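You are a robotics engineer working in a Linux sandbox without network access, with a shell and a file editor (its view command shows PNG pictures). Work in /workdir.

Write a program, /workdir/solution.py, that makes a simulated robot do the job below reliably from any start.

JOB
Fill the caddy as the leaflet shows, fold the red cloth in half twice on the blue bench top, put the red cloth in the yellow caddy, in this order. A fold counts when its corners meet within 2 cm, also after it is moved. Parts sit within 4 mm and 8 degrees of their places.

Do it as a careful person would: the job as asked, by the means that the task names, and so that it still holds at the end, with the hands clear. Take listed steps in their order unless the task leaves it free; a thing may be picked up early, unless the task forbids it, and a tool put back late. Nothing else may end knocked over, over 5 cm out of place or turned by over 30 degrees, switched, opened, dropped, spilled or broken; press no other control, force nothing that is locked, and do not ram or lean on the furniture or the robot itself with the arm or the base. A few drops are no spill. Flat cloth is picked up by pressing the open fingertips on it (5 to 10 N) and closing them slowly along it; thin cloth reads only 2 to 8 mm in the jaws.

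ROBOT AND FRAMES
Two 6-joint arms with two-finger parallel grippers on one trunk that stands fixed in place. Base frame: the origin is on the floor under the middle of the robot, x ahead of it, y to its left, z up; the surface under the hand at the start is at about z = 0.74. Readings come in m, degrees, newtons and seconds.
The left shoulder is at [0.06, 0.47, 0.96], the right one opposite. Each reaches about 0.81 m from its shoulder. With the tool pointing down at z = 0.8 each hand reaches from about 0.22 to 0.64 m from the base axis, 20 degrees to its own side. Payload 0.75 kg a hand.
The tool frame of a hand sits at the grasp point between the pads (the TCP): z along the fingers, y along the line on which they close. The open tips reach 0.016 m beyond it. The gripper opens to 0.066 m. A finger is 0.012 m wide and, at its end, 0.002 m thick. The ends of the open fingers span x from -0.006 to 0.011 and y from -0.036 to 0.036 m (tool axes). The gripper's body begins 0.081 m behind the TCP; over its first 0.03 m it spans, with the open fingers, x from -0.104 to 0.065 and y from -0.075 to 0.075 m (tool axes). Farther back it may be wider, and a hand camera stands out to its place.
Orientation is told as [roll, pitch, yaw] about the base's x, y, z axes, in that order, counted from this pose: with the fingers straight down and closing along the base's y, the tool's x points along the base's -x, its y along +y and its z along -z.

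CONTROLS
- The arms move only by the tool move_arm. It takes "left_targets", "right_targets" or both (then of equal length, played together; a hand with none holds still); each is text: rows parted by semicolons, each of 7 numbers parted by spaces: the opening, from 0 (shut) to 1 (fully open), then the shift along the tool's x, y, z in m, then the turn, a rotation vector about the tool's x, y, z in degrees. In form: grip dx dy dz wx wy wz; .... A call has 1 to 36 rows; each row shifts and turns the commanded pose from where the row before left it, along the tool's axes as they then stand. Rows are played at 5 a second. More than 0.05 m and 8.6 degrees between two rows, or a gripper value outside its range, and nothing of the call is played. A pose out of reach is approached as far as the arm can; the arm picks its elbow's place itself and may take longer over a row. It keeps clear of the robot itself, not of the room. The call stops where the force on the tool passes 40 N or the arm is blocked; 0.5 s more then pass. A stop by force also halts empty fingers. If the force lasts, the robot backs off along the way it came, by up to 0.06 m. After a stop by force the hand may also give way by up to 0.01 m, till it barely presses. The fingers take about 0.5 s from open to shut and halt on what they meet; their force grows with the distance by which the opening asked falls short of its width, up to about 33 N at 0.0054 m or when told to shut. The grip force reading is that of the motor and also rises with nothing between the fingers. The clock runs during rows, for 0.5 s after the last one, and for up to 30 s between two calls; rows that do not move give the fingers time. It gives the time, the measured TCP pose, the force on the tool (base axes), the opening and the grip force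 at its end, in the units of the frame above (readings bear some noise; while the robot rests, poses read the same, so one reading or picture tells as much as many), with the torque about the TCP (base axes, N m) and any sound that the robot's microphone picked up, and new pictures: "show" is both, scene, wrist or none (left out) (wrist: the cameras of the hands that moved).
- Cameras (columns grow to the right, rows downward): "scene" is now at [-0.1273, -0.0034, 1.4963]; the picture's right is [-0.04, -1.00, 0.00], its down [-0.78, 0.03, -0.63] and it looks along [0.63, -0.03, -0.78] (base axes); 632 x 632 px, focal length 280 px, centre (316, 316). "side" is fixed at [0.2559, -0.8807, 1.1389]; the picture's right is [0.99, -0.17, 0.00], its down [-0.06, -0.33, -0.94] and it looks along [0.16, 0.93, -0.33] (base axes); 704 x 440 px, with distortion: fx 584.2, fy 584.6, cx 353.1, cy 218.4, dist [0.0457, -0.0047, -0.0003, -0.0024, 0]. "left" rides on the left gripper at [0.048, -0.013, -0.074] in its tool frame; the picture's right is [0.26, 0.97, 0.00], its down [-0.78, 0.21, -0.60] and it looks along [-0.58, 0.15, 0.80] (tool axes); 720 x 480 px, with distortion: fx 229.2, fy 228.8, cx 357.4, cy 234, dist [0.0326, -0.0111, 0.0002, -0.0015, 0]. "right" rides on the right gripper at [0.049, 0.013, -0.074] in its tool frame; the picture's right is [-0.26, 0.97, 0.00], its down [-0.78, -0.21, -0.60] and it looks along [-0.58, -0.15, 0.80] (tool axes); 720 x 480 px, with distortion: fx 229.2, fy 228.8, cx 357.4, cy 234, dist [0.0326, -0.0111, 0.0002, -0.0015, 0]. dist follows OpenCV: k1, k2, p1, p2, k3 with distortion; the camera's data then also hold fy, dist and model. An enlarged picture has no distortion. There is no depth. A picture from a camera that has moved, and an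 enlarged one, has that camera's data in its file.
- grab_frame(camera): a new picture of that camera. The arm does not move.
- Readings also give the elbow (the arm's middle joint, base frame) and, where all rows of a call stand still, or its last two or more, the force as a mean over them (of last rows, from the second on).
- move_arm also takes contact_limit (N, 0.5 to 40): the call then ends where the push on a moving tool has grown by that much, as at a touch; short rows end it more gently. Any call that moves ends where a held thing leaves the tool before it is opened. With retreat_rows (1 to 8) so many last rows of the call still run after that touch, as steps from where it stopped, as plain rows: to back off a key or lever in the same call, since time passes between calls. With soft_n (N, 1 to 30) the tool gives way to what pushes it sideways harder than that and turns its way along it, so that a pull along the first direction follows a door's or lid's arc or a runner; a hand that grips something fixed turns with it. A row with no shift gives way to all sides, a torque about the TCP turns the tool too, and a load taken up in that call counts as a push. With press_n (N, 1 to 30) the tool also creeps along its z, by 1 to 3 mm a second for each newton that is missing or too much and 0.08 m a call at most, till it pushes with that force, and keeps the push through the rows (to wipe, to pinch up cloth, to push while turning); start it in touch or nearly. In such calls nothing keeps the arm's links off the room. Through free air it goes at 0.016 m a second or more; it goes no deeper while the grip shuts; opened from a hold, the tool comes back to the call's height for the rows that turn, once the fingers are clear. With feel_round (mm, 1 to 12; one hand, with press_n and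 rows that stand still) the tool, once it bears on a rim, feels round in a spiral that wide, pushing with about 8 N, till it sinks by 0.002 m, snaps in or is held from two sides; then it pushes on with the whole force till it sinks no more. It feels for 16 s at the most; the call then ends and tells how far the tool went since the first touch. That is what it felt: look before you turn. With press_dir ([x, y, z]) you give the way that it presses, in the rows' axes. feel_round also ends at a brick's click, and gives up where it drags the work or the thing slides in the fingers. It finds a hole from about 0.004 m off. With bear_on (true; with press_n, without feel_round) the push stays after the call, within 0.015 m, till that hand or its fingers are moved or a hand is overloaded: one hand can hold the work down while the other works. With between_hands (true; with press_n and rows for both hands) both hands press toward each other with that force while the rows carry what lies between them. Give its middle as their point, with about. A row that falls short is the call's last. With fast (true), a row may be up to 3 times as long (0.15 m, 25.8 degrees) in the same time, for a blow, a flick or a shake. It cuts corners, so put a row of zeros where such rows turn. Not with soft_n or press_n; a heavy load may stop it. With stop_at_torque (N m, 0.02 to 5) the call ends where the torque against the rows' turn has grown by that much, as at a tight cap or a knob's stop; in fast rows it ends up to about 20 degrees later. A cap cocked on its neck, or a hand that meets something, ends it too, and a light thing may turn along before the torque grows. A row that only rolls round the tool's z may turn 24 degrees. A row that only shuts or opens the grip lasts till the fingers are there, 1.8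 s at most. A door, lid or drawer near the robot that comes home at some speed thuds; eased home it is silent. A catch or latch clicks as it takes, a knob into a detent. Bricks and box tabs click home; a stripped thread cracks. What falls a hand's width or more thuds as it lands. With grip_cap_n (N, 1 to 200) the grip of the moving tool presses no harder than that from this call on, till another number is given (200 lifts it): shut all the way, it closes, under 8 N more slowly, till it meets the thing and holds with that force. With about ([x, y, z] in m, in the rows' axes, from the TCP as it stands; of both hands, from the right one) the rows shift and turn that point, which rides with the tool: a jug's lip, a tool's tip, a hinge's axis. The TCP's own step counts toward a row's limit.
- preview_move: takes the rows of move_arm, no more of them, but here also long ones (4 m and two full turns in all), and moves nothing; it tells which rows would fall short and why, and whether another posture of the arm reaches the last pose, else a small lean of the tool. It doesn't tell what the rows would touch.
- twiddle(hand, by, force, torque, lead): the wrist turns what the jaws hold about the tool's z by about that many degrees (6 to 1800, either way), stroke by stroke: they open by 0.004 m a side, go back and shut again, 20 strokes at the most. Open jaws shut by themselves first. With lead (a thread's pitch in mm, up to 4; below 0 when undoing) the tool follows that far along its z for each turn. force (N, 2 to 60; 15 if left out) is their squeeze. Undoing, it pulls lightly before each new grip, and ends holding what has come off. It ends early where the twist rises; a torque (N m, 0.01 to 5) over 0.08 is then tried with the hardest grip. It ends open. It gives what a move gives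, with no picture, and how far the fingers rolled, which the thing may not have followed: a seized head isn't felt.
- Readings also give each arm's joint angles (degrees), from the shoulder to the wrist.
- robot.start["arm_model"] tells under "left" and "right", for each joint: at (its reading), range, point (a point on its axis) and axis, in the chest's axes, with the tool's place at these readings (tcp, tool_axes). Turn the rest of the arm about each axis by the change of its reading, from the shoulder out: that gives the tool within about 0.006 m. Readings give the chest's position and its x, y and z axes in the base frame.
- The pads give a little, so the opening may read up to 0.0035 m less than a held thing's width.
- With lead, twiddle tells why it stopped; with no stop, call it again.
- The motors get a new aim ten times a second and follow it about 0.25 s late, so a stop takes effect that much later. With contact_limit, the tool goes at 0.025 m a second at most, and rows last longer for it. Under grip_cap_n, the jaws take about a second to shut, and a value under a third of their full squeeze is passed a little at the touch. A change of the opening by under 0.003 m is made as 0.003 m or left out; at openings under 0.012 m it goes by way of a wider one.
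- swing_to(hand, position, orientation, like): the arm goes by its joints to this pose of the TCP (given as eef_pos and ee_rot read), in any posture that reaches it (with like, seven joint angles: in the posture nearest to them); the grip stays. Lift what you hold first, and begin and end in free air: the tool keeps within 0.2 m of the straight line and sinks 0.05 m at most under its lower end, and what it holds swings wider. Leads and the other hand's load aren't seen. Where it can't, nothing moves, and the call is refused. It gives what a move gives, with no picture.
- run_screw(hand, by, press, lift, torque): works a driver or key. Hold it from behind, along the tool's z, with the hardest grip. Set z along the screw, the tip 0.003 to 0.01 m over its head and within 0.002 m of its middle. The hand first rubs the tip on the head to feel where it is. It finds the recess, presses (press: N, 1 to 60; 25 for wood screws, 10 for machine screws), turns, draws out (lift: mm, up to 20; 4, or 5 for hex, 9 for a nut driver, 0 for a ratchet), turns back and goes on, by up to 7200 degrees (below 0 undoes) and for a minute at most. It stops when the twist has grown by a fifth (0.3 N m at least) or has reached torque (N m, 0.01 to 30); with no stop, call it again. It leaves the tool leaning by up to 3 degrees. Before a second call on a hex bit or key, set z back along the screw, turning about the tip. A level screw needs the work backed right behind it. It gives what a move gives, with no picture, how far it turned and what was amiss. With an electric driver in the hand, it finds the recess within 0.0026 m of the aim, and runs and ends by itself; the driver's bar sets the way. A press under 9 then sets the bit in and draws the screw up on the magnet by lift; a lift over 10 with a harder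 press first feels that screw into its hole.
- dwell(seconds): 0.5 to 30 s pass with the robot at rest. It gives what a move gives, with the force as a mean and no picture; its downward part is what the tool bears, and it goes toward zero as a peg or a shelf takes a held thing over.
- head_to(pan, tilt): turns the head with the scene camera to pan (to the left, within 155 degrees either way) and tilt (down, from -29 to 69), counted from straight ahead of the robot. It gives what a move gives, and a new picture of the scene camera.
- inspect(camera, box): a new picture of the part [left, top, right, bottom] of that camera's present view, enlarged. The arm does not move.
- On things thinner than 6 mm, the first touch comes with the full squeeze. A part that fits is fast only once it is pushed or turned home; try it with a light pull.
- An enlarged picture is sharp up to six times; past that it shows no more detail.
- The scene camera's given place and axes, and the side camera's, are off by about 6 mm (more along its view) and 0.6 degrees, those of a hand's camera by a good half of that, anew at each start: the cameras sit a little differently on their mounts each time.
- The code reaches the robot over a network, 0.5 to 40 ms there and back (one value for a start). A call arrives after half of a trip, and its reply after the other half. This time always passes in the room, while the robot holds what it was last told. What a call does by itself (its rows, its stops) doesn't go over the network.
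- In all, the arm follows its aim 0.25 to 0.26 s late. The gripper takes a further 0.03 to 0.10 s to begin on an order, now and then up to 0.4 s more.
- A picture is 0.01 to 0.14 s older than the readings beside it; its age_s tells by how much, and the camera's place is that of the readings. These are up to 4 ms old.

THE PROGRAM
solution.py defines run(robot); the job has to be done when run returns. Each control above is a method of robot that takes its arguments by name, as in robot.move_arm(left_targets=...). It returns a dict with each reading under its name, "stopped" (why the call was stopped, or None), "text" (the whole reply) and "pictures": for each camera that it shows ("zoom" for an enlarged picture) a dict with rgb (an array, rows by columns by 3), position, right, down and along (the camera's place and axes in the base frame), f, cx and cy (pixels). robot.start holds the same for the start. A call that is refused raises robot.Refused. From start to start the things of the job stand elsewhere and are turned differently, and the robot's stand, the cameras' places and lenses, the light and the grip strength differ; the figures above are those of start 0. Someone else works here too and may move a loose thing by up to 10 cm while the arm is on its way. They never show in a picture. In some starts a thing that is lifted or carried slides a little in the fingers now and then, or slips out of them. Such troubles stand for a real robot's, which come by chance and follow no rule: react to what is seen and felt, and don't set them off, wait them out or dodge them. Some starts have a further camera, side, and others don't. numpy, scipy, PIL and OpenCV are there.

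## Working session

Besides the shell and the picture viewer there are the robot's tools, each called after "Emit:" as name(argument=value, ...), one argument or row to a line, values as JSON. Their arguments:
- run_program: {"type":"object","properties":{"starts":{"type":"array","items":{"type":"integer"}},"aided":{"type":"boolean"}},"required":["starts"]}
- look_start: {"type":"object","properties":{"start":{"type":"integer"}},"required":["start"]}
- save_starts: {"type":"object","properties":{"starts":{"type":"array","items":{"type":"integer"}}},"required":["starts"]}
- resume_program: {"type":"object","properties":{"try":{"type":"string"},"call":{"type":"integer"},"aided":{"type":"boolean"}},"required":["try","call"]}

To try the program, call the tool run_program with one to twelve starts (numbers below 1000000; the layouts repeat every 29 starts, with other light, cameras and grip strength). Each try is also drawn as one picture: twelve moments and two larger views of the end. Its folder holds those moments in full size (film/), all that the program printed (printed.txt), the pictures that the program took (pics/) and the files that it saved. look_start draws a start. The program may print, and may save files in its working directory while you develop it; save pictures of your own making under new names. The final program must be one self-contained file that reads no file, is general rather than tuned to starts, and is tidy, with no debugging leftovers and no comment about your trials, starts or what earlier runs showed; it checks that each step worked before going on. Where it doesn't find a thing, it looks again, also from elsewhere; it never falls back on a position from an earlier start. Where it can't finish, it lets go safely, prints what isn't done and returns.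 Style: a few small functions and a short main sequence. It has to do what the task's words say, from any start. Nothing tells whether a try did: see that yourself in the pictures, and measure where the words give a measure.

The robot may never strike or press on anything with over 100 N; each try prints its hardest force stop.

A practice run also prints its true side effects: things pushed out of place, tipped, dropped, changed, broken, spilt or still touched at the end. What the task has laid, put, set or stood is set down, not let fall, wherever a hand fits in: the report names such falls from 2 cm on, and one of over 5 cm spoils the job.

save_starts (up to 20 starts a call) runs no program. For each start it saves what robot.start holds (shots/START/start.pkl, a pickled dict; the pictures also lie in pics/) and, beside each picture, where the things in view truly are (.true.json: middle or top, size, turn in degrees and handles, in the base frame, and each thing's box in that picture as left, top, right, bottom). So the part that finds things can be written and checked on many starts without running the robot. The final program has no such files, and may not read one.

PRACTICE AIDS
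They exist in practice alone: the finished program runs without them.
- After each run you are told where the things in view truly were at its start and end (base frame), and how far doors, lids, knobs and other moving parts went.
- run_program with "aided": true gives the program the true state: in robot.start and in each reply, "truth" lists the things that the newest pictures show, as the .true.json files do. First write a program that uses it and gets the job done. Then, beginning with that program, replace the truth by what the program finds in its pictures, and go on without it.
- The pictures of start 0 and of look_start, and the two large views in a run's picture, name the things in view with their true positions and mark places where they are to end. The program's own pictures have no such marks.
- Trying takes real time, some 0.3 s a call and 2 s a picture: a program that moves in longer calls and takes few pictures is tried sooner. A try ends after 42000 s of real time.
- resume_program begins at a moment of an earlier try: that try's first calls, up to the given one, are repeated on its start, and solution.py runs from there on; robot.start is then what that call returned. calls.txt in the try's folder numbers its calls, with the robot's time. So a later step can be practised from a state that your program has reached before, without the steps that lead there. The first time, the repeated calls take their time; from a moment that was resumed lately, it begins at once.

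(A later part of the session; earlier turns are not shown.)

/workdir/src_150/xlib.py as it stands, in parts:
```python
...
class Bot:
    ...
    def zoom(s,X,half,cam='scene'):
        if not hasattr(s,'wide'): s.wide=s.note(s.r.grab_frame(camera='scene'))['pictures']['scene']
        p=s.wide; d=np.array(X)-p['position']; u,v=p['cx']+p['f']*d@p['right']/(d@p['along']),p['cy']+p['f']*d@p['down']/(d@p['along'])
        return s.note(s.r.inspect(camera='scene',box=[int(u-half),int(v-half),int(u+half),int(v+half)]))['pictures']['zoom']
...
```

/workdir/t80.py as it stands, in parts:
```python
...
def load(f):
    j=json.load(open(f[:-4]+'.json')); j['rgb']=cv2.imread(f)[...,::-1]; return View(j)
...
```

```bash
cd /workdir && grep -E "^(goal|haul |caddy|SAVE|edge|F |C |apex|align|under|shut|laid|Stop|TEXT|  tool|offset|The|.*again)" runs/152_start4/log.txt | sed -E 's/seen \[.*//' | cut -c1-200; ls runs/152_start4/pics | grep png | tr '\n' ' ' | sed 's/.png//g'
```

```text
goal [ 0.385 -0.125] [np.int64(0), np.int64(0), np.int64(58)]
haul right 2.91 6 [-0.078  0.122  0.031] [-180.   15.] [ 0.463 -0.119] -146
caddy [ 0.464 -0.101] -151.0 off plan [ 0. 18. -5.] 
haul left 2.07 7 [-0.128 -0.086  0.032] [90. 30.] [ 0.465 -0.072] -110
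TEXT 649.7 left hand out of reach, approached as far as the arm can: row 1 (row 1: the arm can't take that pose from this posture; short by 0.0 m and 6.0 degrees)
caddy [ 0.419 -0.083] -121.0 off plan [-46. -11. -10.] 
haul right 1.33 23 [-0.043 -0.122  0.029] [-180.    0.] [ 0.385 -0.125] 0
caddy [ 0.366 -0.134] -2.0 off plan [-19.  -9.  -2.] 
C see 706.2 [491, 603, 9] rel [[-16, 28, -8], [5, 0, -5], [2, 11, 0]] S 35 pairs 11 35 0.771 0.28 
SAVE turned 734.1
C see 735.1 [331, 765, 9] rel [[12, -30, -8], [-5, 1, -5], [-3, -11, 0]] S 35 pairs 11 35 0.771 0.27 
TEXT 745.7 left hand out of reach, approached as far as the arm can: row 4 (row 4: joint 2 at its end (1 is at the shoulder); short by 0.005 m and 0.0 degrees)
C see 770.8 [331, 765, 9] rel [[12, -30, -8], [-5, 1, -5], [-3, -11, 0]] S 35 pairs 11 35 0.771 0.27 
edge [  35.4 -211.5    4.2] 0.193
F edge [[-13, -29, 9], [-17, -40, 9], [-3, -60, 1], [-18, -28, 4]] d [-4, 9] S 35 0.0657
C see 798.0 [291, 971, -1] rel [[1, -29, -15], [-4, -3, -12], [-3, -10, 2]] S 33 pairs 11 27 0.771 0.26 
edge [ 0.3  4.1 -0.4] 0.193
F edge [[-16, -39, -1], [-19, -49, 1], [-15, -68, -16], [-20, -42, -13]] d [0, 11] S 33 0.0657
align [-2, 0, 0]
under l t 808.2 [0.339 0.977 0.735] [ 0.2 -1.7 -2.6  0.2  0.2  0. ] F [1.4, 6.0, -6.6] gap 0.066 0.1
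shut l t 811.2 [0.327 0.985 0.764] [-0.4  2.8  5.6  0.1 -0.2 -0.1] F [0.3, -3.4, -4.0] gap 0.004 33.2
F shut [[-8, -41, 38], [-11, -51, 33], [-2, -70, 15], [-10, -41, 35]] d [-4, 9] S 37 0.004
  tool [[20, -4, -42], [48, 2, -17], [22, 0, -42], [31, -2, -39]] 0.004 33.2
C hang 815.5 [406, 837, 271] rel [[-5, -17, -29], [-2, 2, -1], [-6, -7, -6]] S 34 pairs 11 34 1.011 0.11 
  tool [[21, -8, -43], [47, -2, -22], [20, -5, -43], [31, -6, -41]] 0.004 32.9
C over 824.7 [384, -177, 240] rel [[-5, -29, -19], [0, 2, -3], [-6, -8, -4]] S 35 pairs 11 35 0.98 0.14 ('inF', [108, -145], [[187, -153], [158, -103], [30, -172], [145, -261]])
laid l t 829.2 [ 0.304 -0.072  0.781] [ 3.  -3.8  8.  -0.8 -0.5 -0.5] F [5.6, -22.4, -2.2] gap 0.004 32.8
C laid 829.2 [291, -72, 57] rel [[-5, -17, -29], [-2, 1, -1], [-6, -8, -6]] S 34 pairs 12 33 0.797 0.24 ('inF', [11, -40], [[150, -165], [130, -1], [12, -33], [3, -173]])
C in 836.5 [272, -56, 27] rel [[-1, -20, -21], [-2, 0, -1], [-3, -11, -3]] S 29 pairs 12 28 0.78 0.25 ('inF', [-7, -26], [[153, -169], [130, 0], [-7, -19], [5, -177]])
C see 837.8 [272, -56, 27] rel [[-1, -20, -21], [-2, 0, -1], [-3, -11, -3]] S 29 pairs 12 28 0.78 0.25 
C bay 837.8 [272, -56, 27] rel [[-1, -20, -21], [-2, 0, -1], [-3, -11, -3]] S 29 pairs 12 28 0.78 0.25 ('inF', [-80, 64], [[80, -79], [57, 91], [-81, 72], [-68, -87]])
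SAVE put_away 838.7
goal [ 0.444 -0.037] [np.int64(0)]
haul right 2.99 18 [-0.043 -0.122  0.029] [-180.    0.] [ 0.441 -0.004] -89
caddy [0.446 0.024] -78.0 off plan [ 5. 27. 12.] 
haul left 0.69 21 [-0.037 -0.122  0.029] [0. 0.] [ 0.444 -0.037] -177
caddy [ 0.447 -0.047] -169.0 off plan [  4. -10.   8.] 
C see 911.4 [557, -102, 23] rel [[-4, 21, -17], [2, 0, -1], [0, 12, -2]] S 27 pairs 12 27 0.778 0.26 
C bay 911.4 [557, -102, 23] rel [[-4, 21, -17], [2, 0, -1], [0, 12, -2]] S 27 pairs 12 27 0.778 0.26 ('inF', [-59, 66], [[-60, 75], [-49, -85], [102, -78], [79, 94]])
The job is done.
601_scene 602_scene 603_zoom 604_scene 605_zoom 606_zoom 609_right 619_scene 620_zoom 623_left 633_scene 634_zoom 637_right 648_scene 649_zoom 652_left 653_zoom 655_zoom 657_zoom 659_zoom 661_scene 662_zoom 665_left 684_scene 685_zoom 686_scene 687_zoom 719_scene 720_zoom 723_left 742_scene 743_zoom 747_zoom 755_zoom 757_zoom 758_scene 759_zoom 761_zoom 763_zoom 767_zoom 768_scene 769_zoom 771_scene 772_zoom 775_right 786_scene 787_zoom 790_left 802_scene 803_zoom 804_zoom 805_zoom 806_zoom 807_zoom 808_zoom 809_zoom 810_zoom 811_zoom 812_zoom 813_zoom 814_zoom 815_zoom 816_zoom 817_zoom 818_scene 819_zoom 
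```

```bash
cd /workdir && grep -h "^brink" runs/15[12]*/log.txt | tr '\n' ' '; grep -A6 "^haul left 2" runs/152_start4/log.txt | cut -c1-170; grep -A12 "^brink" runs/152_start4/log.txt | cut -c1-150; grep -B2 "^SAVE fold " runs/151_start*/log.txt | grep "C see" | cut -c1-150; python3 - <<'EOF'
import cv2,glob,numpy as np,json
ims=[]
for s in (4,33,62,91):
    fs=sorted(glob.glob(f'runs/151_start{s}/pics/*zoom.png'))
    c=[f for f in fs if json.load(open(f[:-3]+'json')).get('position',[0,0,0])[2]>1.4 and (lambda im:((im[...,2].astype(int)-im[...,1])>60).mean())(cv2.imread(f))>.12]
    ims.append(cv2.resize(cv2.imread(c[-1]),(400,400)))
for n in ('662','685','743','772'): ims.append(cv2.resize(cv2.imread(f'runs/152_start4/pics/{n}_zoom.png'),(400,400)))
cv2.imwrite('m1.png',np.vstack([np.hstack(ims[:4]),np.hstack(ims[4:])]))
EOF
```

```text
brink 0.9268 brink 0.9391 brink 0.9168 brink 0.9347 brink 0.9685 haul left 2.07 7 [-0.128 -0.086  0.032] [90. 30.] [ 0.465 -0.072] -110
calib left 126 [ 5.5  1.2  8.3  0.6 -1.  -1.1]
wall l t 641.4 [0.545 0.037 0.767] [-1.9  0.8 -4.8 -0.1  0.2  0.3] F [1.2, -2.1, 5.8] gap 0.0036 33.1
hauled l t 645.6 [0.43  0.077 0.778] [ 1.4 -1.   6.1  1.  -0.7 -1.7] F [5.9, -7.0, -7.7] gap 0.0076 32.9
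led 15 l t 647.2 [0.425 0.074 0.776] [-3.3 -4.2  3.8  0.7 -0.2 13.4] F [-9.9, 13.6, 2.2] gap 0.0135 32.7
TEXT 649.7 left hand out of reach, approached as far as the arm can: row 1 (row 1: the arm can't take that pose from this posture; short by 0.0 m and 6.0 degrees)
caddy [ 0.419 -0.083] -121.0 off plan [-46. -11. -10.] seen [11.  2. -0.] [[1, 1, 0, 0], [1, 0, 0, 0], [0, 1, 0, 0], [1, 0, 0, 0], [-1, 0, 0, 0], [0, 0, 0, 0], [0, 0, 0, 
brink 0.9685
felt [-0. -1.] [0, 1, 0] [-0.5, -9.5, 16.8]
TEXT 745.7 left hand out of reach, approached as far as the arm can: row 4 (row 4: joint 2 at its end (1 is at the shoulder); short by 0.005 m and 0.0
felt [-1. -0.] [4, -4, 1] [2.8, 13.2, -7.6]
felt [-1. -0.] [4, -5, -2] [0.0, 3.4, -3.4]
felt [-1. -0.] [3, -4, -3] [4.8, 21.4, -10.8]
felt [-1. -0.] [1, -2, -3] [2.4, 15.0, -8.9]
off l t 764.6 [0.327 0.996 0.752] [ 3.3  3.6 14.7  1.8 -0.4  0.1] F [-2.4, -18.1, 6.3] gap 0.0 25.4
C see 770.8 [331, 765, 9] rel [[12, -30, -8], [-5, 1, -5], [-3, -11, 0]] S 35 pairs 11 35 0.771 0.27 
  seen [[19, 27], [14, 21], [40, 36], [36, 26]] box-own [11, 30] [13, -132] size [177, 189] 4
edge [  35.4 -211.5    4.2] 0.193
F edge [[-13, -29, 9], [-17, -40, 9], [-3, -60, 1], [-18, -28, 4]] d [-4, 9] S 35 0.0657
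sight left 29 104 [ 2.1 -2.  10.8 -0.2 -0.1 -0.2] True
runs/151_start33/log.txt-C see 634.0 [504, 598, 6] rel [[-5, 7, -5], [1, -2, -4], [0, 10, -1]] S 12 pairs 10 11 0.775 0.28 
runs/151_start4/log.txt-C see 598.2 [503, 599, 10] rel [[1, 15, -9], [6, 1, -8], [5, 12, -5]] S 18 pairs 14 15 0.78 0.28 
runs/151_start62/log.txt-C see 610.4 [501, 598, 7] rel [[-3, 10, -6], [3, -4, -5], [5, 11, -2]] S 15 pairs 12 15 0.775 0.28 
runs/151_start91/log.txt-C see 647.9 [507, 611, 6] rel [[-6, 9, -5], [0, -3, -4], [0, 9, -1]] S 13 pairs 9 13 0.777 0.28 
```

View /workdir/m1.png

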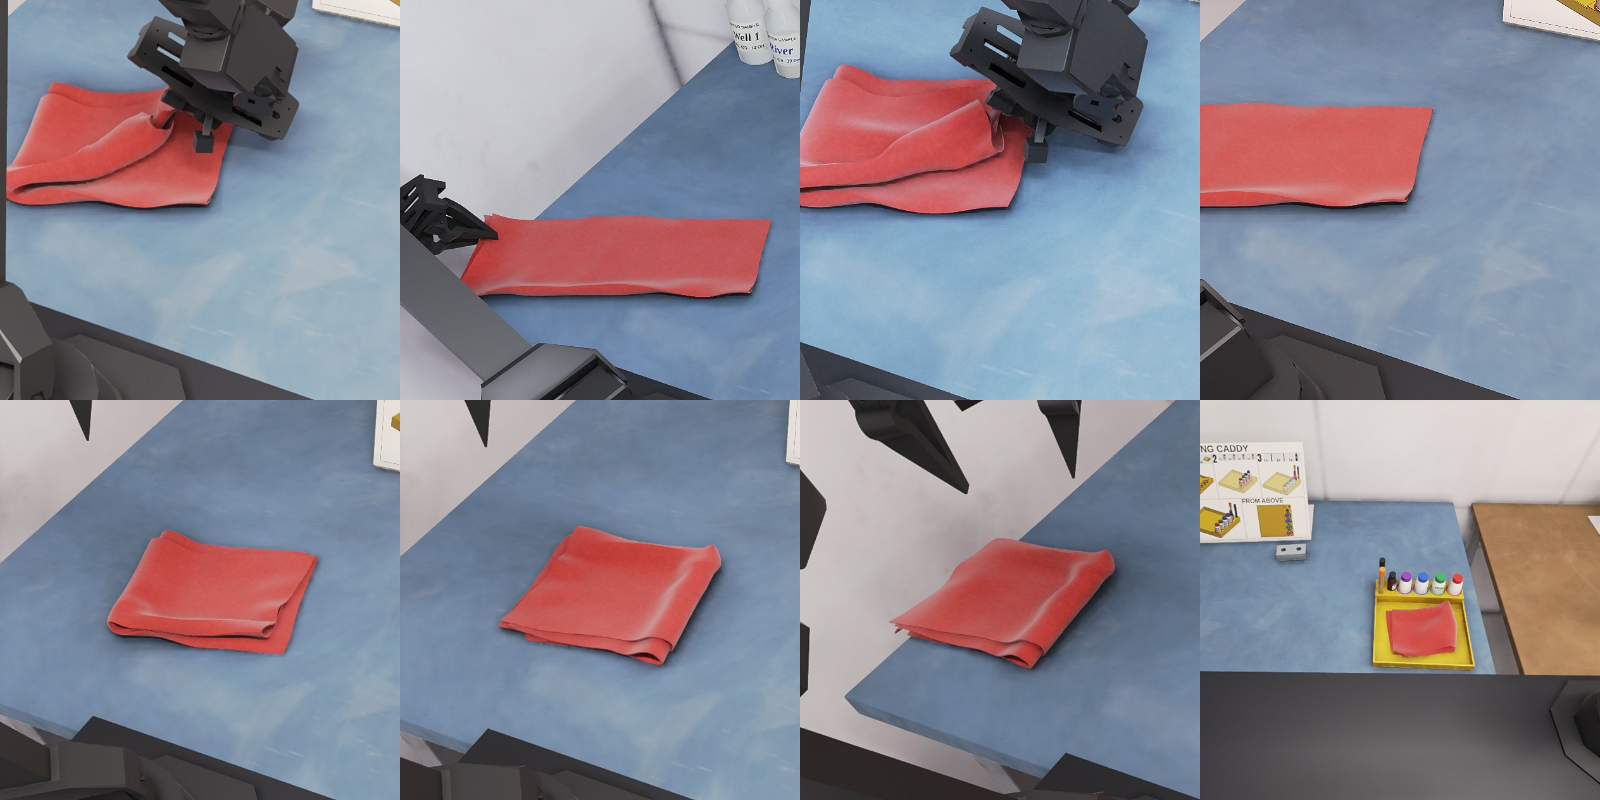

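```bash
cd /workdir && wc -l src/*.py && cat mkf.sh strip.py && cat src/f_fold.py
```

```text
   114 src/a_base.py
   161 src/b_item.py
   283 src/b_view.py
   390 src/c_arm.py
   395 src/d_fill.py
    24 src/e1.py
    11 src/e10.py
     6 src/e11.py
    12 src/e12.py
     7 src/e13.py
    14 src/e14.py
    15 src/e15.py
    23 src/e16.py
     5 src/e17.py
     5 src/e18.py
    35 src/e19.py
    23 src/e2.py
    23 src/e20.py
     6 src/e21.py
     6 src/e22.py
     6 src/e23.py
     6 src/e24.py
    29 src/e3.py
    22 src/e4.py
    41 src/e5.py
    40 src/e6.py
    16 src/e7.py
    20 src/e8.py
    32 src/e9.py
   114 src/e_haul.py
   418 src/f_fold.py
     7 src/g1.py
     7 src/g2.py
    12 src/g3.py
   112 src/g_main.py
    13 src/h1.py
    43 src/h2.py
    35 src/h3.py
    30 src/h4.py
    14 src/h5.py
    25 src/i1.py
     1 src/i2.py
    34 src/j1.py
     8 src/j2.py
    41 src/j3.py
    30 src/j4.py
    15 src/k1.py
    26 src/k2.py
     8 src/l1.py
    11 src/l2.py
    20 src/l3.py
    21 src/m1.py
    40 src/m2.py
     8 src/m3.py
     8 src/m4.py
    29 src/p_cloth.py
    52 src/q_cloth.py
     4 src/r1.py
     4 src/r2.py
     6 src/r3.py
     5 src/r4.py
    40 src/s_cloth.py
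   117 src/t_cloth.py
    43 src/u_cloth.py
    31 src/v_cloth.py
    73 src/vis0.py
    82 src/w_cloth.py
   162 src/x_cloth.py
    64 src/x_dev.py
    56 src/x_dev2.py
     9 src/x_resume.py
    63 src/xlib.py
    53 src/y_cloth.py
    54 src/z_cloth.py
  3818 total
#!/bin/bash
/workdir/mk.sh d_fill e_haul f_fold x_dev x_dev2 g_main x_resume
# strip.py: build the final, self-contained solution.py
import re,subprocess
s=''.join(open(f'/workdir/src/{n}.py').read().rstrip('\n')+'\n\n\n' for n in 'a_base b_view b_item c_arm d_fill e_haul f_fold g_main'.split())
s='\n'.join(l for l in s.split('\n') if '#DEV' not in l).rstrip('\n')+'\n'
open('/workdir/solution.py','w').write(s); compile(s,'s','exec')
print(len(s.split('\n')),'lines; longest',max(map(len,s.split('\n'))),'; leftovers',re.findall(r"\b(?:V\[|TRUTH|keep\(|say\(|mm\()",s))
# ---------------------------------------------------------------- handling the cloth

EX, EY = np.eye(3)[:2]
CREASE = 0.023                      # how much cloth stands above the fingertips in a pinch
CLEARANCE = 0.0105                  # between the bench's edge and fingertips that grip what hangs over it


def box_round(points, margin):
    return list(itertools.product(*zip(np.min(points, 0) - margin, np.max(points, 0) + margin)))


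def see_cloth(cell):
    """The cloth in an enlarged scene picture, with the arms aside."""
    cell.clear()
    view = cell.scene(box_round(Cloth(cell.turn_head(20)).outline, 0.04))
    cloth_truth(cell,'see',Cloth(view)) #DEV
    return Cloth(view)


def hover(arm, pose, cloth):
    """Go over a pose on the cloth, and measure the hand's place on the cloth's outline."""
    arm.swing(arm.eased(shifted(pose, UP * 0.13)))
    arm.jaws(1)
    view = arm.look()
    eye, information, met = cloth.fit(view)
    print('sight',arm.side,met.sum(),len(met),(gap(arm.eye(),eye)*U).round(1),cloth.shows(view)) #DEV
    if met.sum() >= 25 and norm(gap(view.pose, eye)[:3]) < 0.03:
        arm.doubt[[12, 13], [12, 13]] += 0.003 ** 2
        arm.learn_eye(eye, information)
    elif not cloth.shows(view):
        raise Trouble("the cloth isn't where it was")


def align(arm, pose, cloth, point, *ways):
    """Look closely at the cloth's sides that lie these ways from a point on it, with the hand turned as in
    the pose, and correct the arm's place by them."""
    rims = np.array([cloth.rim(point, way) for way in ways])
    over = arm.eased(frame(pose[:3, :3], rims.mean(0)) @ frame(origin=(-0.035, *0.06 * pose[2, 1:3])) @ inv(TIP))
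    arm.swing(arm.eased(shifted(over, UP * 0.07)))
    arm.jaws(0)
    arm.move(over)
    seen = Cloth(arm.look(box_round(rims, np.array([0.04, 0.04, 0]))))
    shift = sum(rim - seen.rim(rim - way * 0.022, way) for rim, way in zip(rims, ways))
    print('align',mm(shift)) #DEV
    if norm(shift) > 0.02:
        raise Trouble("the cloth isn't where it was")
    arm.errors = arm.errors + np.r_[np.zeros(12), shift, 0]
    arm.jaws(1)


def rise(arm):
    """Take the push off the bench and go up."""
    arm.cell.play({arm: [(shifted(arm.aim, UP * lift), arm.grip) for lift in (0.02, 0.04)]})
    arm.move(arm.eased(shifted(arm.hand(), UP * 0.1)))


def slide(arm, cloth, start, *goals):
    """Press the open fingertips on the cloth and slide it along the bench."""
    hover(arm, start, cloth)
    arm.press(start, 4)
    arm.move(*goals, step=0.015, press_n=7)
    say(arm,'slid',goals[-1]) #DEV
    rise(arm)


def clench(cell, arms):
    """Shut the fingers on cloth; where they halt with a weak grip, shut them anew."""
    cell.play({arm: [(arm.aim, 0)] for arm in arms}, grip_cap_n=200)
    for slack in (0.03, 0.05, 0.015, 0.08):
        weak = [arm for arm in arms if arm.reading("gripper_force") < 14]
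        if weak:
            print('FIRM',[(a.reading('finger_gap'),a.reading('gripper_force')) for a in weak]) #DEV
            cell.play({arm: [(arm.aim, arm.reading("finger_gap") / 0.066 + slack), (arm.aim, 0)] for arm in weak})


def slip_out(arm, way):
    """Let go of cloth that lies on the lower finger: that one stays, then slides out along a way."""
    across = arm.hand()[:3, 1] * np.sign(arm.hand()[2, 1])
    arm.cell.play({arm: [(shifted(arm.aim, across * 0.033 * x), x) for x in (0.2, 0.3, 0.4)]})
    hand = arm.hand()
    arm.move(*(arm.eased(shifted(hand, way * out + UP * up)) for out, up in ((0.035, 0.004), (0.055, 0.03), (0.06, 0.12))),
             step=0.015)


# ---------------------------------------------------------------- the first fold

def pinch_pose(arm, point, yaw, most):
    """The pose for a pinch that leans no more than the arm needs; None if that is more than `most` degrees."""
    poses = (tip_pose(point, yaw, tilt) for tilt in rad(np.arange(6, most, 2)))
    return next((pose for pose in poses if arm.stretch(pose) < 0.572), None)


def right_limit(cell):
    """The y to which the cloth is brought for the right hand, which has to stay clear of the filled caddy."""
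    tall = max(seat(cell.caddy, part)[1, 3] for part in PARTS)
    return max(0.0, caddy_corners(cell.caddy)[:, 1].max() + 0.04, tall + 0.13)


def fold_place(cell, cloth):
    """Where the middle of the cloth is to lie, so that both hands reach it."""
    return np.array([np.clip(cloth.middle[0] - 0.02, 0.395, 0.41), right_limit(cell) + cloth.width / 2, BENCH + 0.001])


def draw_near(cell, cloth):
    """Slide the flat cloth by its right edge to where the right hand reaches it."""
    start = cloth.rim(cloth.middle, -cloth.leftward) + cloth.leftward * 0.03 - UP * 0.001
    goal = fold_place(cell, cloth) - EY * (cloth.width / 2 - 0.03)
    slide(cell.left, cloth, tip_pose(start, heading(-cloth.leftward)), tip_pose(goal, -np.pi / 2))


def middle_poses(cell, cloth, most):
    """For each hand, its pose for a pinch at its end of the cloth's middle line; None if out of reach."""
    poses = {}
    for arm, near, far, side, inset in ((cell.left, 0, 3, 1, 0.0125), (cell.right, 1, 2, -1, 0.01)):
        outward, farward = cloth.leftward * side, unit(cloth.corners[far] - cloth.corners[near])
        point = cloth.corners[[near, far]].mean(0) - outward * 0.036
        point = (cloth.rim(point, farward) + cloth.rim(point, -farward)) / 2 - farward * 0.0015 * side
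        point = point + farward*V.get('poff',{}).get(arm.side,0) #DEV
        poses[arm] = pinch_pose(arm, cloth.rim(point, outward) - outward * inset - UP * 0.001, heading(-outward), most)
    return poses


def straddle(arm, pose):
    """Press the open fingertips on the cloth, anew if they land astray. Gives the aim without the push."""
    point, across = (pose @ TIP)[:3, 3], pose[:3, 1]
    arm.jaws(0.85, grip_cap_n=200)
    for within in (0.003, 0.003, np.inf):
        light = arm.press(pose, 8)
        astray = (arm.tip() - point) @ across
        print('astray',arm.side[0],mm(astray)) #DEV
        if abs(astray) < within:
            return light
        arm.cell.play({arm: [(shifted(light, UP * 0.012), arm.grip)]})
        pose = shifted(pose, -across * astray / 2)


def nip(cell, poses):
    """Close the pressing fingertips of both hands slowly along the cloth."""
    light = {arm: straddle(arm, pose) for arm, pose in poses.items()}
    A=ab(cell,poses); land_note(cell,poses) #DEV
    cell.play({arm: [(shifted(arm.aim, -UP * 0.0002 * (i % 2)), x) for i, x in enumerate(np.linspace(0.785, 0.18, 10))]
               for arm in poses})
    cell.play({arm: [(light[arm], 0.18), (shifted(light[arm], UP * 0.0005), 0.18)] for arm in poses})
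    clench(cell, poses)
    pinch_note(cell,poses,A) #DEV


def kinked(view, cloth):
    """Whether the ridge between the hands has a kink: its steep flanks show pale."""
    onward, across = np.mgrid[-0.05:0.05:0.001, -0.14:0.14:0.001, :1][:2]
    red = redness(sample(view.rgb, view.pixel(cloth.middle + onward * cloth.ahead + across * cloth.leftward)))
    print('kinks',np.sum(red < 0.65 * np.median(red))) #DEV
    return np.sum(red < 0.65 * np.median(red)) >= 300


def pinched_evenly(cell, cloth, depth, most):
    """Whether both hands hold the same ridge of cloth, and have drawn the near corners in by a finger's travel at most."""
    view = cell.scene(box_round(cloth.outline, 0.04))
    drawn = [(cloth.corner(near, view) - cloth.corners[3 - near]) @ cloth.ahead + depth for near in (0, 1)]
    print('drawn',mm(drawn)) #DEV
    return (not kinked(view, cloth) and drawn[0] > 0.012 and max(drawn) < most
            and min(arm.reading("finger_gap") for arm in cell.arms) >= 0.0014)


def unpinch(cell):
    """Open the fingers along the cloth, and go up."""
    cell.play({arm: [(shifted(arm.loaded(arm.aim, -UP * 6), UP * 0.0002 * (i % 2)), x)
                     for i, x in enumerate(np.linspace(0, 1, 12))] for arm in cell.arms})
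    for arm in cell.arms:
        rise(arm)


def smoothed(cell, depth):
    """The cloth as it lies once its far half has drawn out any ridge, and drawn all of it from behind the robot's chest."""
    cloth = see_cloth(cell)
    for _ in range(2):
        ridges = np.maximum(depth - cloth.sides, 0.243 - cloth.corners[:2, 0].min())
        print('ridges',mm(ridges)) #DEV
        if ridges.max() < 0.011 or cloth.corners[:, 0].max() > 0.58:
            break
        side = np.clip((ridges[0] - ridges[1]) / ridges.max() * 2, -1, 1)
        point = cloth.middle + cloth.ahead * 0.075 + cloth.leftward * 0.13 * side
        arm, way = min(cell.arms, key=lambda arm: norm(point - arm.shoulder)), cloth.ahead * (ridges.max() + 0.012)
        goal = arm.eased(tip_pose(point + way, heading(way)))
        slide(arm, cloth, shifted(goal, -way), goal)
        cloth = see_cloth(cell)
    return cloth


def lay_in_half(cell, cloth, poses):
    """Lift the cloth by its middle line, so that it hangs in two halves, and draw it over the bench toward the robot."""
    left, right = ((pose @ TIP)[:3, 3] for pose in poses.values())
    start = frame(turn(UP * heading(np.cross(left - right, UP))), (left + right) / 2)
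    half = cloth.depth / 2
    hang, goal = half - CREASE, frame(origin=(0.335, *fold_place(cell, cloth)[1:]))
    rolls, slack = {cell.left: rad(30), cell.right: rad(45)}, {cell.left: -0.003, cell.right: 0.003}

    def go(*stops):
        cell.move({arm: [arm.eased(line @ nudge([x, slack[arm], z, 0, -rolls[arm] * roll, 0]) @ inv(start) @ poses[arm])
                         for line, x, z, roll in stops] for arm in poses}, step=0.02)

    for height in (0.02, half / 2, half + 0.02):
        go((start, 0, height, 0))
    for x, roll in ((0.085, 0), (0.145, 0.55), (0.2, 1)):
        go((goal, x, half + 0.02, roll))
    lnote(cell,'hang') #DEV
    go(*((goal, x, hang * height, roll) for x, height, roll in
         ((0.2, 1.08, 1), (0.165, 0.94, 1), (0.125, 0.82, 0.8), (0.088, 0.63, 0.65), (0.054, 0.41, 0.5),
          (0.024, 0.2, 0.4), (0, 0.063, 0.33))))
    lnote(cell,'down') #DEV
    cell.play({arm: [(arm.aim, 0.25), (arm.aim, 0.45)] for arm in poses})
    go((goal, -0.04, 0.012, 0.33), (goal, -0.045, 0.04, 0.33), (goal, -0.04, 0.13, 0.33))


def first_fold(cell, depth):
    """Fold the far half of the cloth, which is that deep, on the near half."""
    lean = 23
    for attempt in range(8):
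        cloth = smoothed(cell, depth)
        poses = middle_poses(cell, cloth, lean)
        if any(pose is None for pose in poses.values()):
            draw_near(cell, cloth)
            lean += 10
            continue
        for arm, pose in poses.items():
            hover(arm, pose, cloth)
        align(cell.left, poses[cell.left], cloth, (poses[cell.left] @ TIP)[:3, 3] - cloth.leftward * 0.035, cloth.ahead)
        cell.left.move(shifted(poses[cell.left], UP * 0.06))
        cell.cloth=cloth #DEV
        nip(cell, poses)
        if pinched_evenly(cell, cloth, depth, 0.033 + 0.003 * attempt):
            return lay_in_half(cell, cloth, poses)
        unpinch(cell)
    raise Trouble("the fingers don't get hold of the cloth's middle")


# ---------------------------------------------------------------- gripping the cloth at the bench's edge

# Where and how the left hand grips: its x on the bench's edge; how far the cloth is turned there; the hand's yaw, tilt and
# roll on the cloth; how far that hangs over; the left and right corner of its open side, and how far ahead of that side the
# grip is; from where the lower finger comes in; the least thickness of all the layers. Each has a form for a far edge.
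EdgeGrip = collections.namedtuple("EdgeGrip", "x skew yaw tilt roll overhang corners inset outward least")
END_GRIP = EdgeGrip(0.39, 0, 0, 0, rad(-38), 0.0365, (3, 2), -0.06, (0, 0.035, 0), 0.0019)
CORNER_GRIP = EdgeGrip(0.375, 0, rad(45), 0, rad(-57), 0.038, (0, 1), 0.028, (-0.052, 0.019, 0), 0.003)
FAR_GRIPS = {END_GRIP: END_GRIP._replace(x=0.33, skew=rad(24), tilt=rad(28), overhang=0.034, inset=-0.04),
             CORNER_GRIP: CORNER_GRIP._replace(x=0.335, yaw=rad(55), tilt=rad(15), roll=rad(-54))}


class Brink:
    """The bench's left edge, over which the folded cloth is slid so that a finger gets under it."""

    def __init__(self, cell, grip):
        """Find the edge; measure the cloth while it lies flat; feel for the edge with the hand turned as it will grip."""
        self.cell, self.arm, cloth = cell, cell.left, see_cloth(cell)
        xs, start = np.arange(grip.x - 0.06, grip.x + 0.1, 0.004), cloth.outline[:, 1].max()
        ys = find_brink(cell.scene(), xs, np.arange(start - 0.06, 1.1, 0.001)) + np.arange(-0.03, 0.03, 0.001)
        self.y = find_brink(cell.scene([(xs[0], ys[0], BENCH), (xs[-1], ys[-1], BENCH)]), xs, ys)
        print('brink',round(self.y,4)) #DEV
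        self.grip = grip = FAR_GRIPS[grip] if self.y > 0.82 else grip
        self.axes = tip_pose(np.zeros(3), grip.yaw, grip.tilt, grip.roll)[:3, :3]
        left, right = map(cloth.corner, grip.corners)
        self.length = norm(left - right)
        self.offset = inv(self.anchor(cloth)) @ on_bench(left, heading(left - right) - np.pi / 2)
        self.errors = self.feel()

    def anchor(self, cloth):
        """What hangs over droops, so the cloth's place is measured at its right corner."""
        return cloth.side_frame(self.grip.corners[1], self.length - 0.05)

    def feel(self):
        """Touch the bench's top and its side with shut fingers. Gives the arm's errors there."""
        arm, x, axes = self.arm, self.grip.x, turn(UP * self.grip.skew) @ self.axes
        top, side = (frame(axes, point - way * (np.abs(way @ axes[:, :2]) @ [0.006, 0.002])) @ inv(TIP)
                     for way, point in ((-UP, (x, self.y - 0.025, BENCH)), (-EY, (x, self.y, BENCH - 0.012))))
        arm.swing(arm.eased(shifted(top, UP * 0.1)))
        arm.jaws(0)
        arm.doubt[[13, 14], [13, 14]] += 0.005 ** 2
        self.cell.play({arm: [(arm.press(top, 4), 0)]})
        arm.move(shifted(top, UP * 0.02), shifted(side, EY * 0.021 + UP * 0.032), step=0.02)
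        try:
            arm.move(shifted(side, EY * 0.021), step=0.01)
        except Trouble:
            arm.errors[13] -= 0.012     # the fingers have come down on the top
            raise
        self.cell.play({arm: [(shifted(arm.press(side, 2, -EY), EY * 0.012), 0)]})
        say(arm,'off',shifted(side,EY*.012)) #DEV
        arm.move(arm.eased(shifted(side, EY * 0.012 + UP * 0.12)), step=0.02)
        arm.jaws(1)
        return arm.errors

    def slide_out(self):
        """Slide the cloth till its left side hangs over. Gives the cloth and a frame at its left corner."""
        goal = on_bench((self.grip.x, self.y + self.grip.overhang), self.grip.skew) @ frame(origin=-EX * self.grip.inset)
        for slack in np.linspace(1, 1.8, 5):
            cloth = see_cloth(self.cell)
            corner = self.anchor(cloth) @ self.offset
            print('edge',(gap(goal,corner)*U).round(1)[[0,1,5]],round(self.length,3)); inF(self.cell,'edge',corner) #DEV
            miss = gap(corner, goal)[[0, 1, 5]]
            if np.all(np.abs(miss) / (0.02, 0.004, rad(4)) < slack):
                return cloth, corner
            lead = self.grip.overhang + 0.03 if miss[1] > 0 else self.length - 0.04     # pushed cloth would buckle
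            touch = tip_pose((apply(inv(corner), cloth.middle)[0], -lead, 0.003), -np.pi / 2)
            slide(self.arm, cloth, corner @ touch, shifted(goal @ touch, EY * 0.0025 * np.sign(miss[1])))
        raise Trouble("the cloth doesn't slide to the bench's edge")

    def tab(self, corner):
        """How much of the overhanging cloth comes between the fingers."""
        return (apply(corner, EX * self.grip.inset)[1] - self.y - CLEARANCE) / corner[1, 1]

    def take(self, cloth, corner):
        """Grip all the overhanging layers from above and below. The lower finger rises as the jaws close,
        and keeps off the bench while it could catch under its top."""
        arm, inset, outward = self.arm, self.grip.inset, corner[:3, :3] @ self.grip.outward
        shut = corner @ frame(self.axes, (inset, -self.tab(corner), 0)) @ inv(TIP)

        def opened(back, height, opening):
            lower = outward * back + UP * height + EY * np.interp(height, (-0.028, -0.02), (0.0045, 0))
            return shifted(shut, lower + shut[:3, 1] * np.sign(shut[2, 1]) * opening / 2)

        arm.errors, under = self.errors, 0.015 - 0.066 * abs(shut[2, 1])
        align(arm, shut, cloth, apply(corner, (inset, -self.grip.overhang - 0.025, 0.002)), -corner[:3, 0] * np.sign(inset))
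        arm.move(arm.eased(opened(1, 0.03, 0.066)), arm.eased(opened(1, under, 0.066)), step=0.02)
        try:
            arm.move(opened(0, under, 0.066), step=0.015)
            arm.settle(opened(0, under, 0.066), 0.002, 2)
            say(arm,'under',opened(0, under, 0.066)) #DEV
            stages = np.linspace((under, 0.066), (0.002, 0.016), 9)[1:]
            self.cell.play({arm: list(zip(arm.aims([opened(0, *stage) for stage in stages]), stages[:, 1] / 0.066))})
            clench(self.cell, [arm])
            say(arm,'shut',opened(0,.002,.016)); inF(self.cell,'shut',corner,1); intool(arm) #DEV
            if arm.reading("finger_gap") < self.grip.least:
                raise Trouble("the fingers haven't got all the layers of the cloth")
        except Trouble:
            arm.grip = 1
            arm.move(opened(0, under, 0.066), *(arm.eased(opened(1, height, 0.066)) for height in (under, 0.03)), step=0.015)
            raise


# ---------------------------------------------------------------- the second fold

def second_fold(cell, brink):
    """Take the left end of the once folded cloth by its faces and lay it over on the right end."""
    arm, inset, length, (cloth, strip) = cell.left, brink.grip.inset, brink.length, brink.slide_out()
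    radius = length / 2 - brink.tab(strip)

    def over(across, height, roll, drift=np.zeros(3)):
        point = (inset, -length / 2 - across * radius, height * radius)
        return arm.eased(shifted(strip @ tip_pose(point, 0, brink.grip.tilt, rad(roll)), drift))

    def moved():
        return cloth.corner(1, cell.scene(box_round(cloth.corners[1:2], 0.05))) - cloth.corner(1)

    align(arm, over(1, 0, 45), cloth, apply(strip, (-0.035, 0.035 - length, 0.002)), strip[:3, 0], -strip[:3, 1])
    landing = arm.errors
    arm.move(shifted(arm.hand(), UP * 0.07))
    brink.take(cloth, strip)
    drawn_in = np.clip(moved() @ strip[:3, :3], -0.004, 0.004)      # by the closing fingers
    offset = strip[:3, :3] @ (drawn_in * [-1, 2, 0] + [0.003, brink.y + 0.006 - arm.tip()[1], 0])
    ascent = [over(-0.97, 0.08, -38), over(-0.88, 0.22, -38), over(-0.6, 0.42, -20), over(-0.3, 0.48, 5), over(0, 0.48, 30)]
    arm.move(*ascent, step=0.02)
    print('apex',arm.reading("finger_gap")) #DEV
    if arm.reading("finger_gap") < brink.grip.least:
        arm.move(*ascent[::-1], step=0.02)
        slip_out(arm, EY)
        raise Trouble("a layer of the cloth has slipped out of the fingers")
    print('switch',(gap(arm.hand(),arm.hand(None,landing))*U).round(1)) #DEV
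    arm.errors = landing
    arm.move(over(0.3, 0.44, 45), over(0.55, 0.38, 45), over(0.75, 0.3, 45), step=0.02)
    drift = moved()
    print('offset',mm(offset)) #DEV
    for across, height in ((0.88, 0.22), (0.96, 0.16), (1, 0.09), (1, 0.09)):
        print('drift',mm(drawn_in),mm(drift+offset),round(length,3)); across<.9 and inF(cell,'mid',strip) #DEV
        arm.move(over(across, height, 45, drift + offset), step=0.015)
        drift += strip[:3, 1] * (strip[:3, 1] @ (moved() - drift))     # the lower half may be pulled along
    arm.settle(over(1, 0.09, 45, drift + offset), 0.002, 2)
    print('drift',mm(drawn_in),mm(drift+offset),round(length,3)); say(arm,'laid',over(1, 0.09, 45, drift + offset)); inF(cell,'laid',strip,1) #DEV
    slip_out(arm, -strip[:3, 1])
    arm.park(); inF(cell,'fold2',strip,1) #DEV


# ---------------------------------------------------------------- putting the cloth in the caddy

def turn_cloth(cell):
    """Turn the twice folded cloth round on the spot, so that its open corner becomes the near left one."""
    cloth = see_cloth(cell)
    middle = cloth.middle + UP * 0.003
    slide(cell.left, cloth, tip_pose(middle, heading(cloth.leftward)),
          *(tip_pose((0.42, *middle[1:]), yaw) for yaw in (0, -np.pi / 2)))


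def lay_in(cell, brink, errors):
    """Lift the folded cloth by its open corner, let it hang, and lay it out in the bay, where the arm has these errors."""
    arm, (cloth, packet) = cell.left, brink.slide_out()
    size = np.array([cloth.depth, -brink.length, 0])
    brink.take(cloth, packet)
    held = inv(packet) @ arm.hand() @ TIP
    way, length = unit((size - held[:3, 3]) * [1, 1, 0]), norm((size - held[:3, 3])[:2]) - 0.008

    def over(corner, onward, height, lean=-29):
        axes = turn(np.cross(way, UP) * rad(lean)) @ held[:3, :3]
        return arm.eased(corner @ frame(axes, held[:3, 3] * [1, 1, 0] + (way * onward + UP * height) * length) @ inv(TIP))

    arm.move(*(over(packet, *stop) for stop in ((0, 0.05, 0), (0.085, 0.25, -5), (0.25, 0.55, -13), (0.47, 0.8, -20),
                                                 (0.68, 0.97, -26), (0.76, 1.2))), step=0.02)
    cloth_truth(cell,'hang',pic=True); intool(arm) #DEV
    overview(cell)
    arm.errors = errors
    place = cell.caddy @ frame(origin=BAY + (0.009, -0.006, 0) - size / 2)
    if V.get('bench'): place=on_bench((.45,.12))@frame(origin=-size/2) #DEV
    arm.move(shifted(over(packet, 0.76, 1.55), -EY * 0.1), over(place, 0.3, 1.55), over(place, 0.8, 1.45),
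             over(place, 0.82, 1.1))
    cloth_truth(cell,'over',pic=True,F=place) #DEV
    arm.move(*(over(place, onward, height) for onward, height in
               ((0.8, 0.98), (0.72, 0.9), (0.55, 0.72), (0.33, 0.5), (0.13, 0.27), (0, 0.07))), step=0.015)
    say(arm,'laid',over(place,0,.07)); cloth_truth(cell,'laid',pic=True,F=place) #DEV
    slip_out(arm, -place[:3, :3] @ way)
    arm.park(); cloth_truth(cell,'in',pic=True,F=place) #DEV
```

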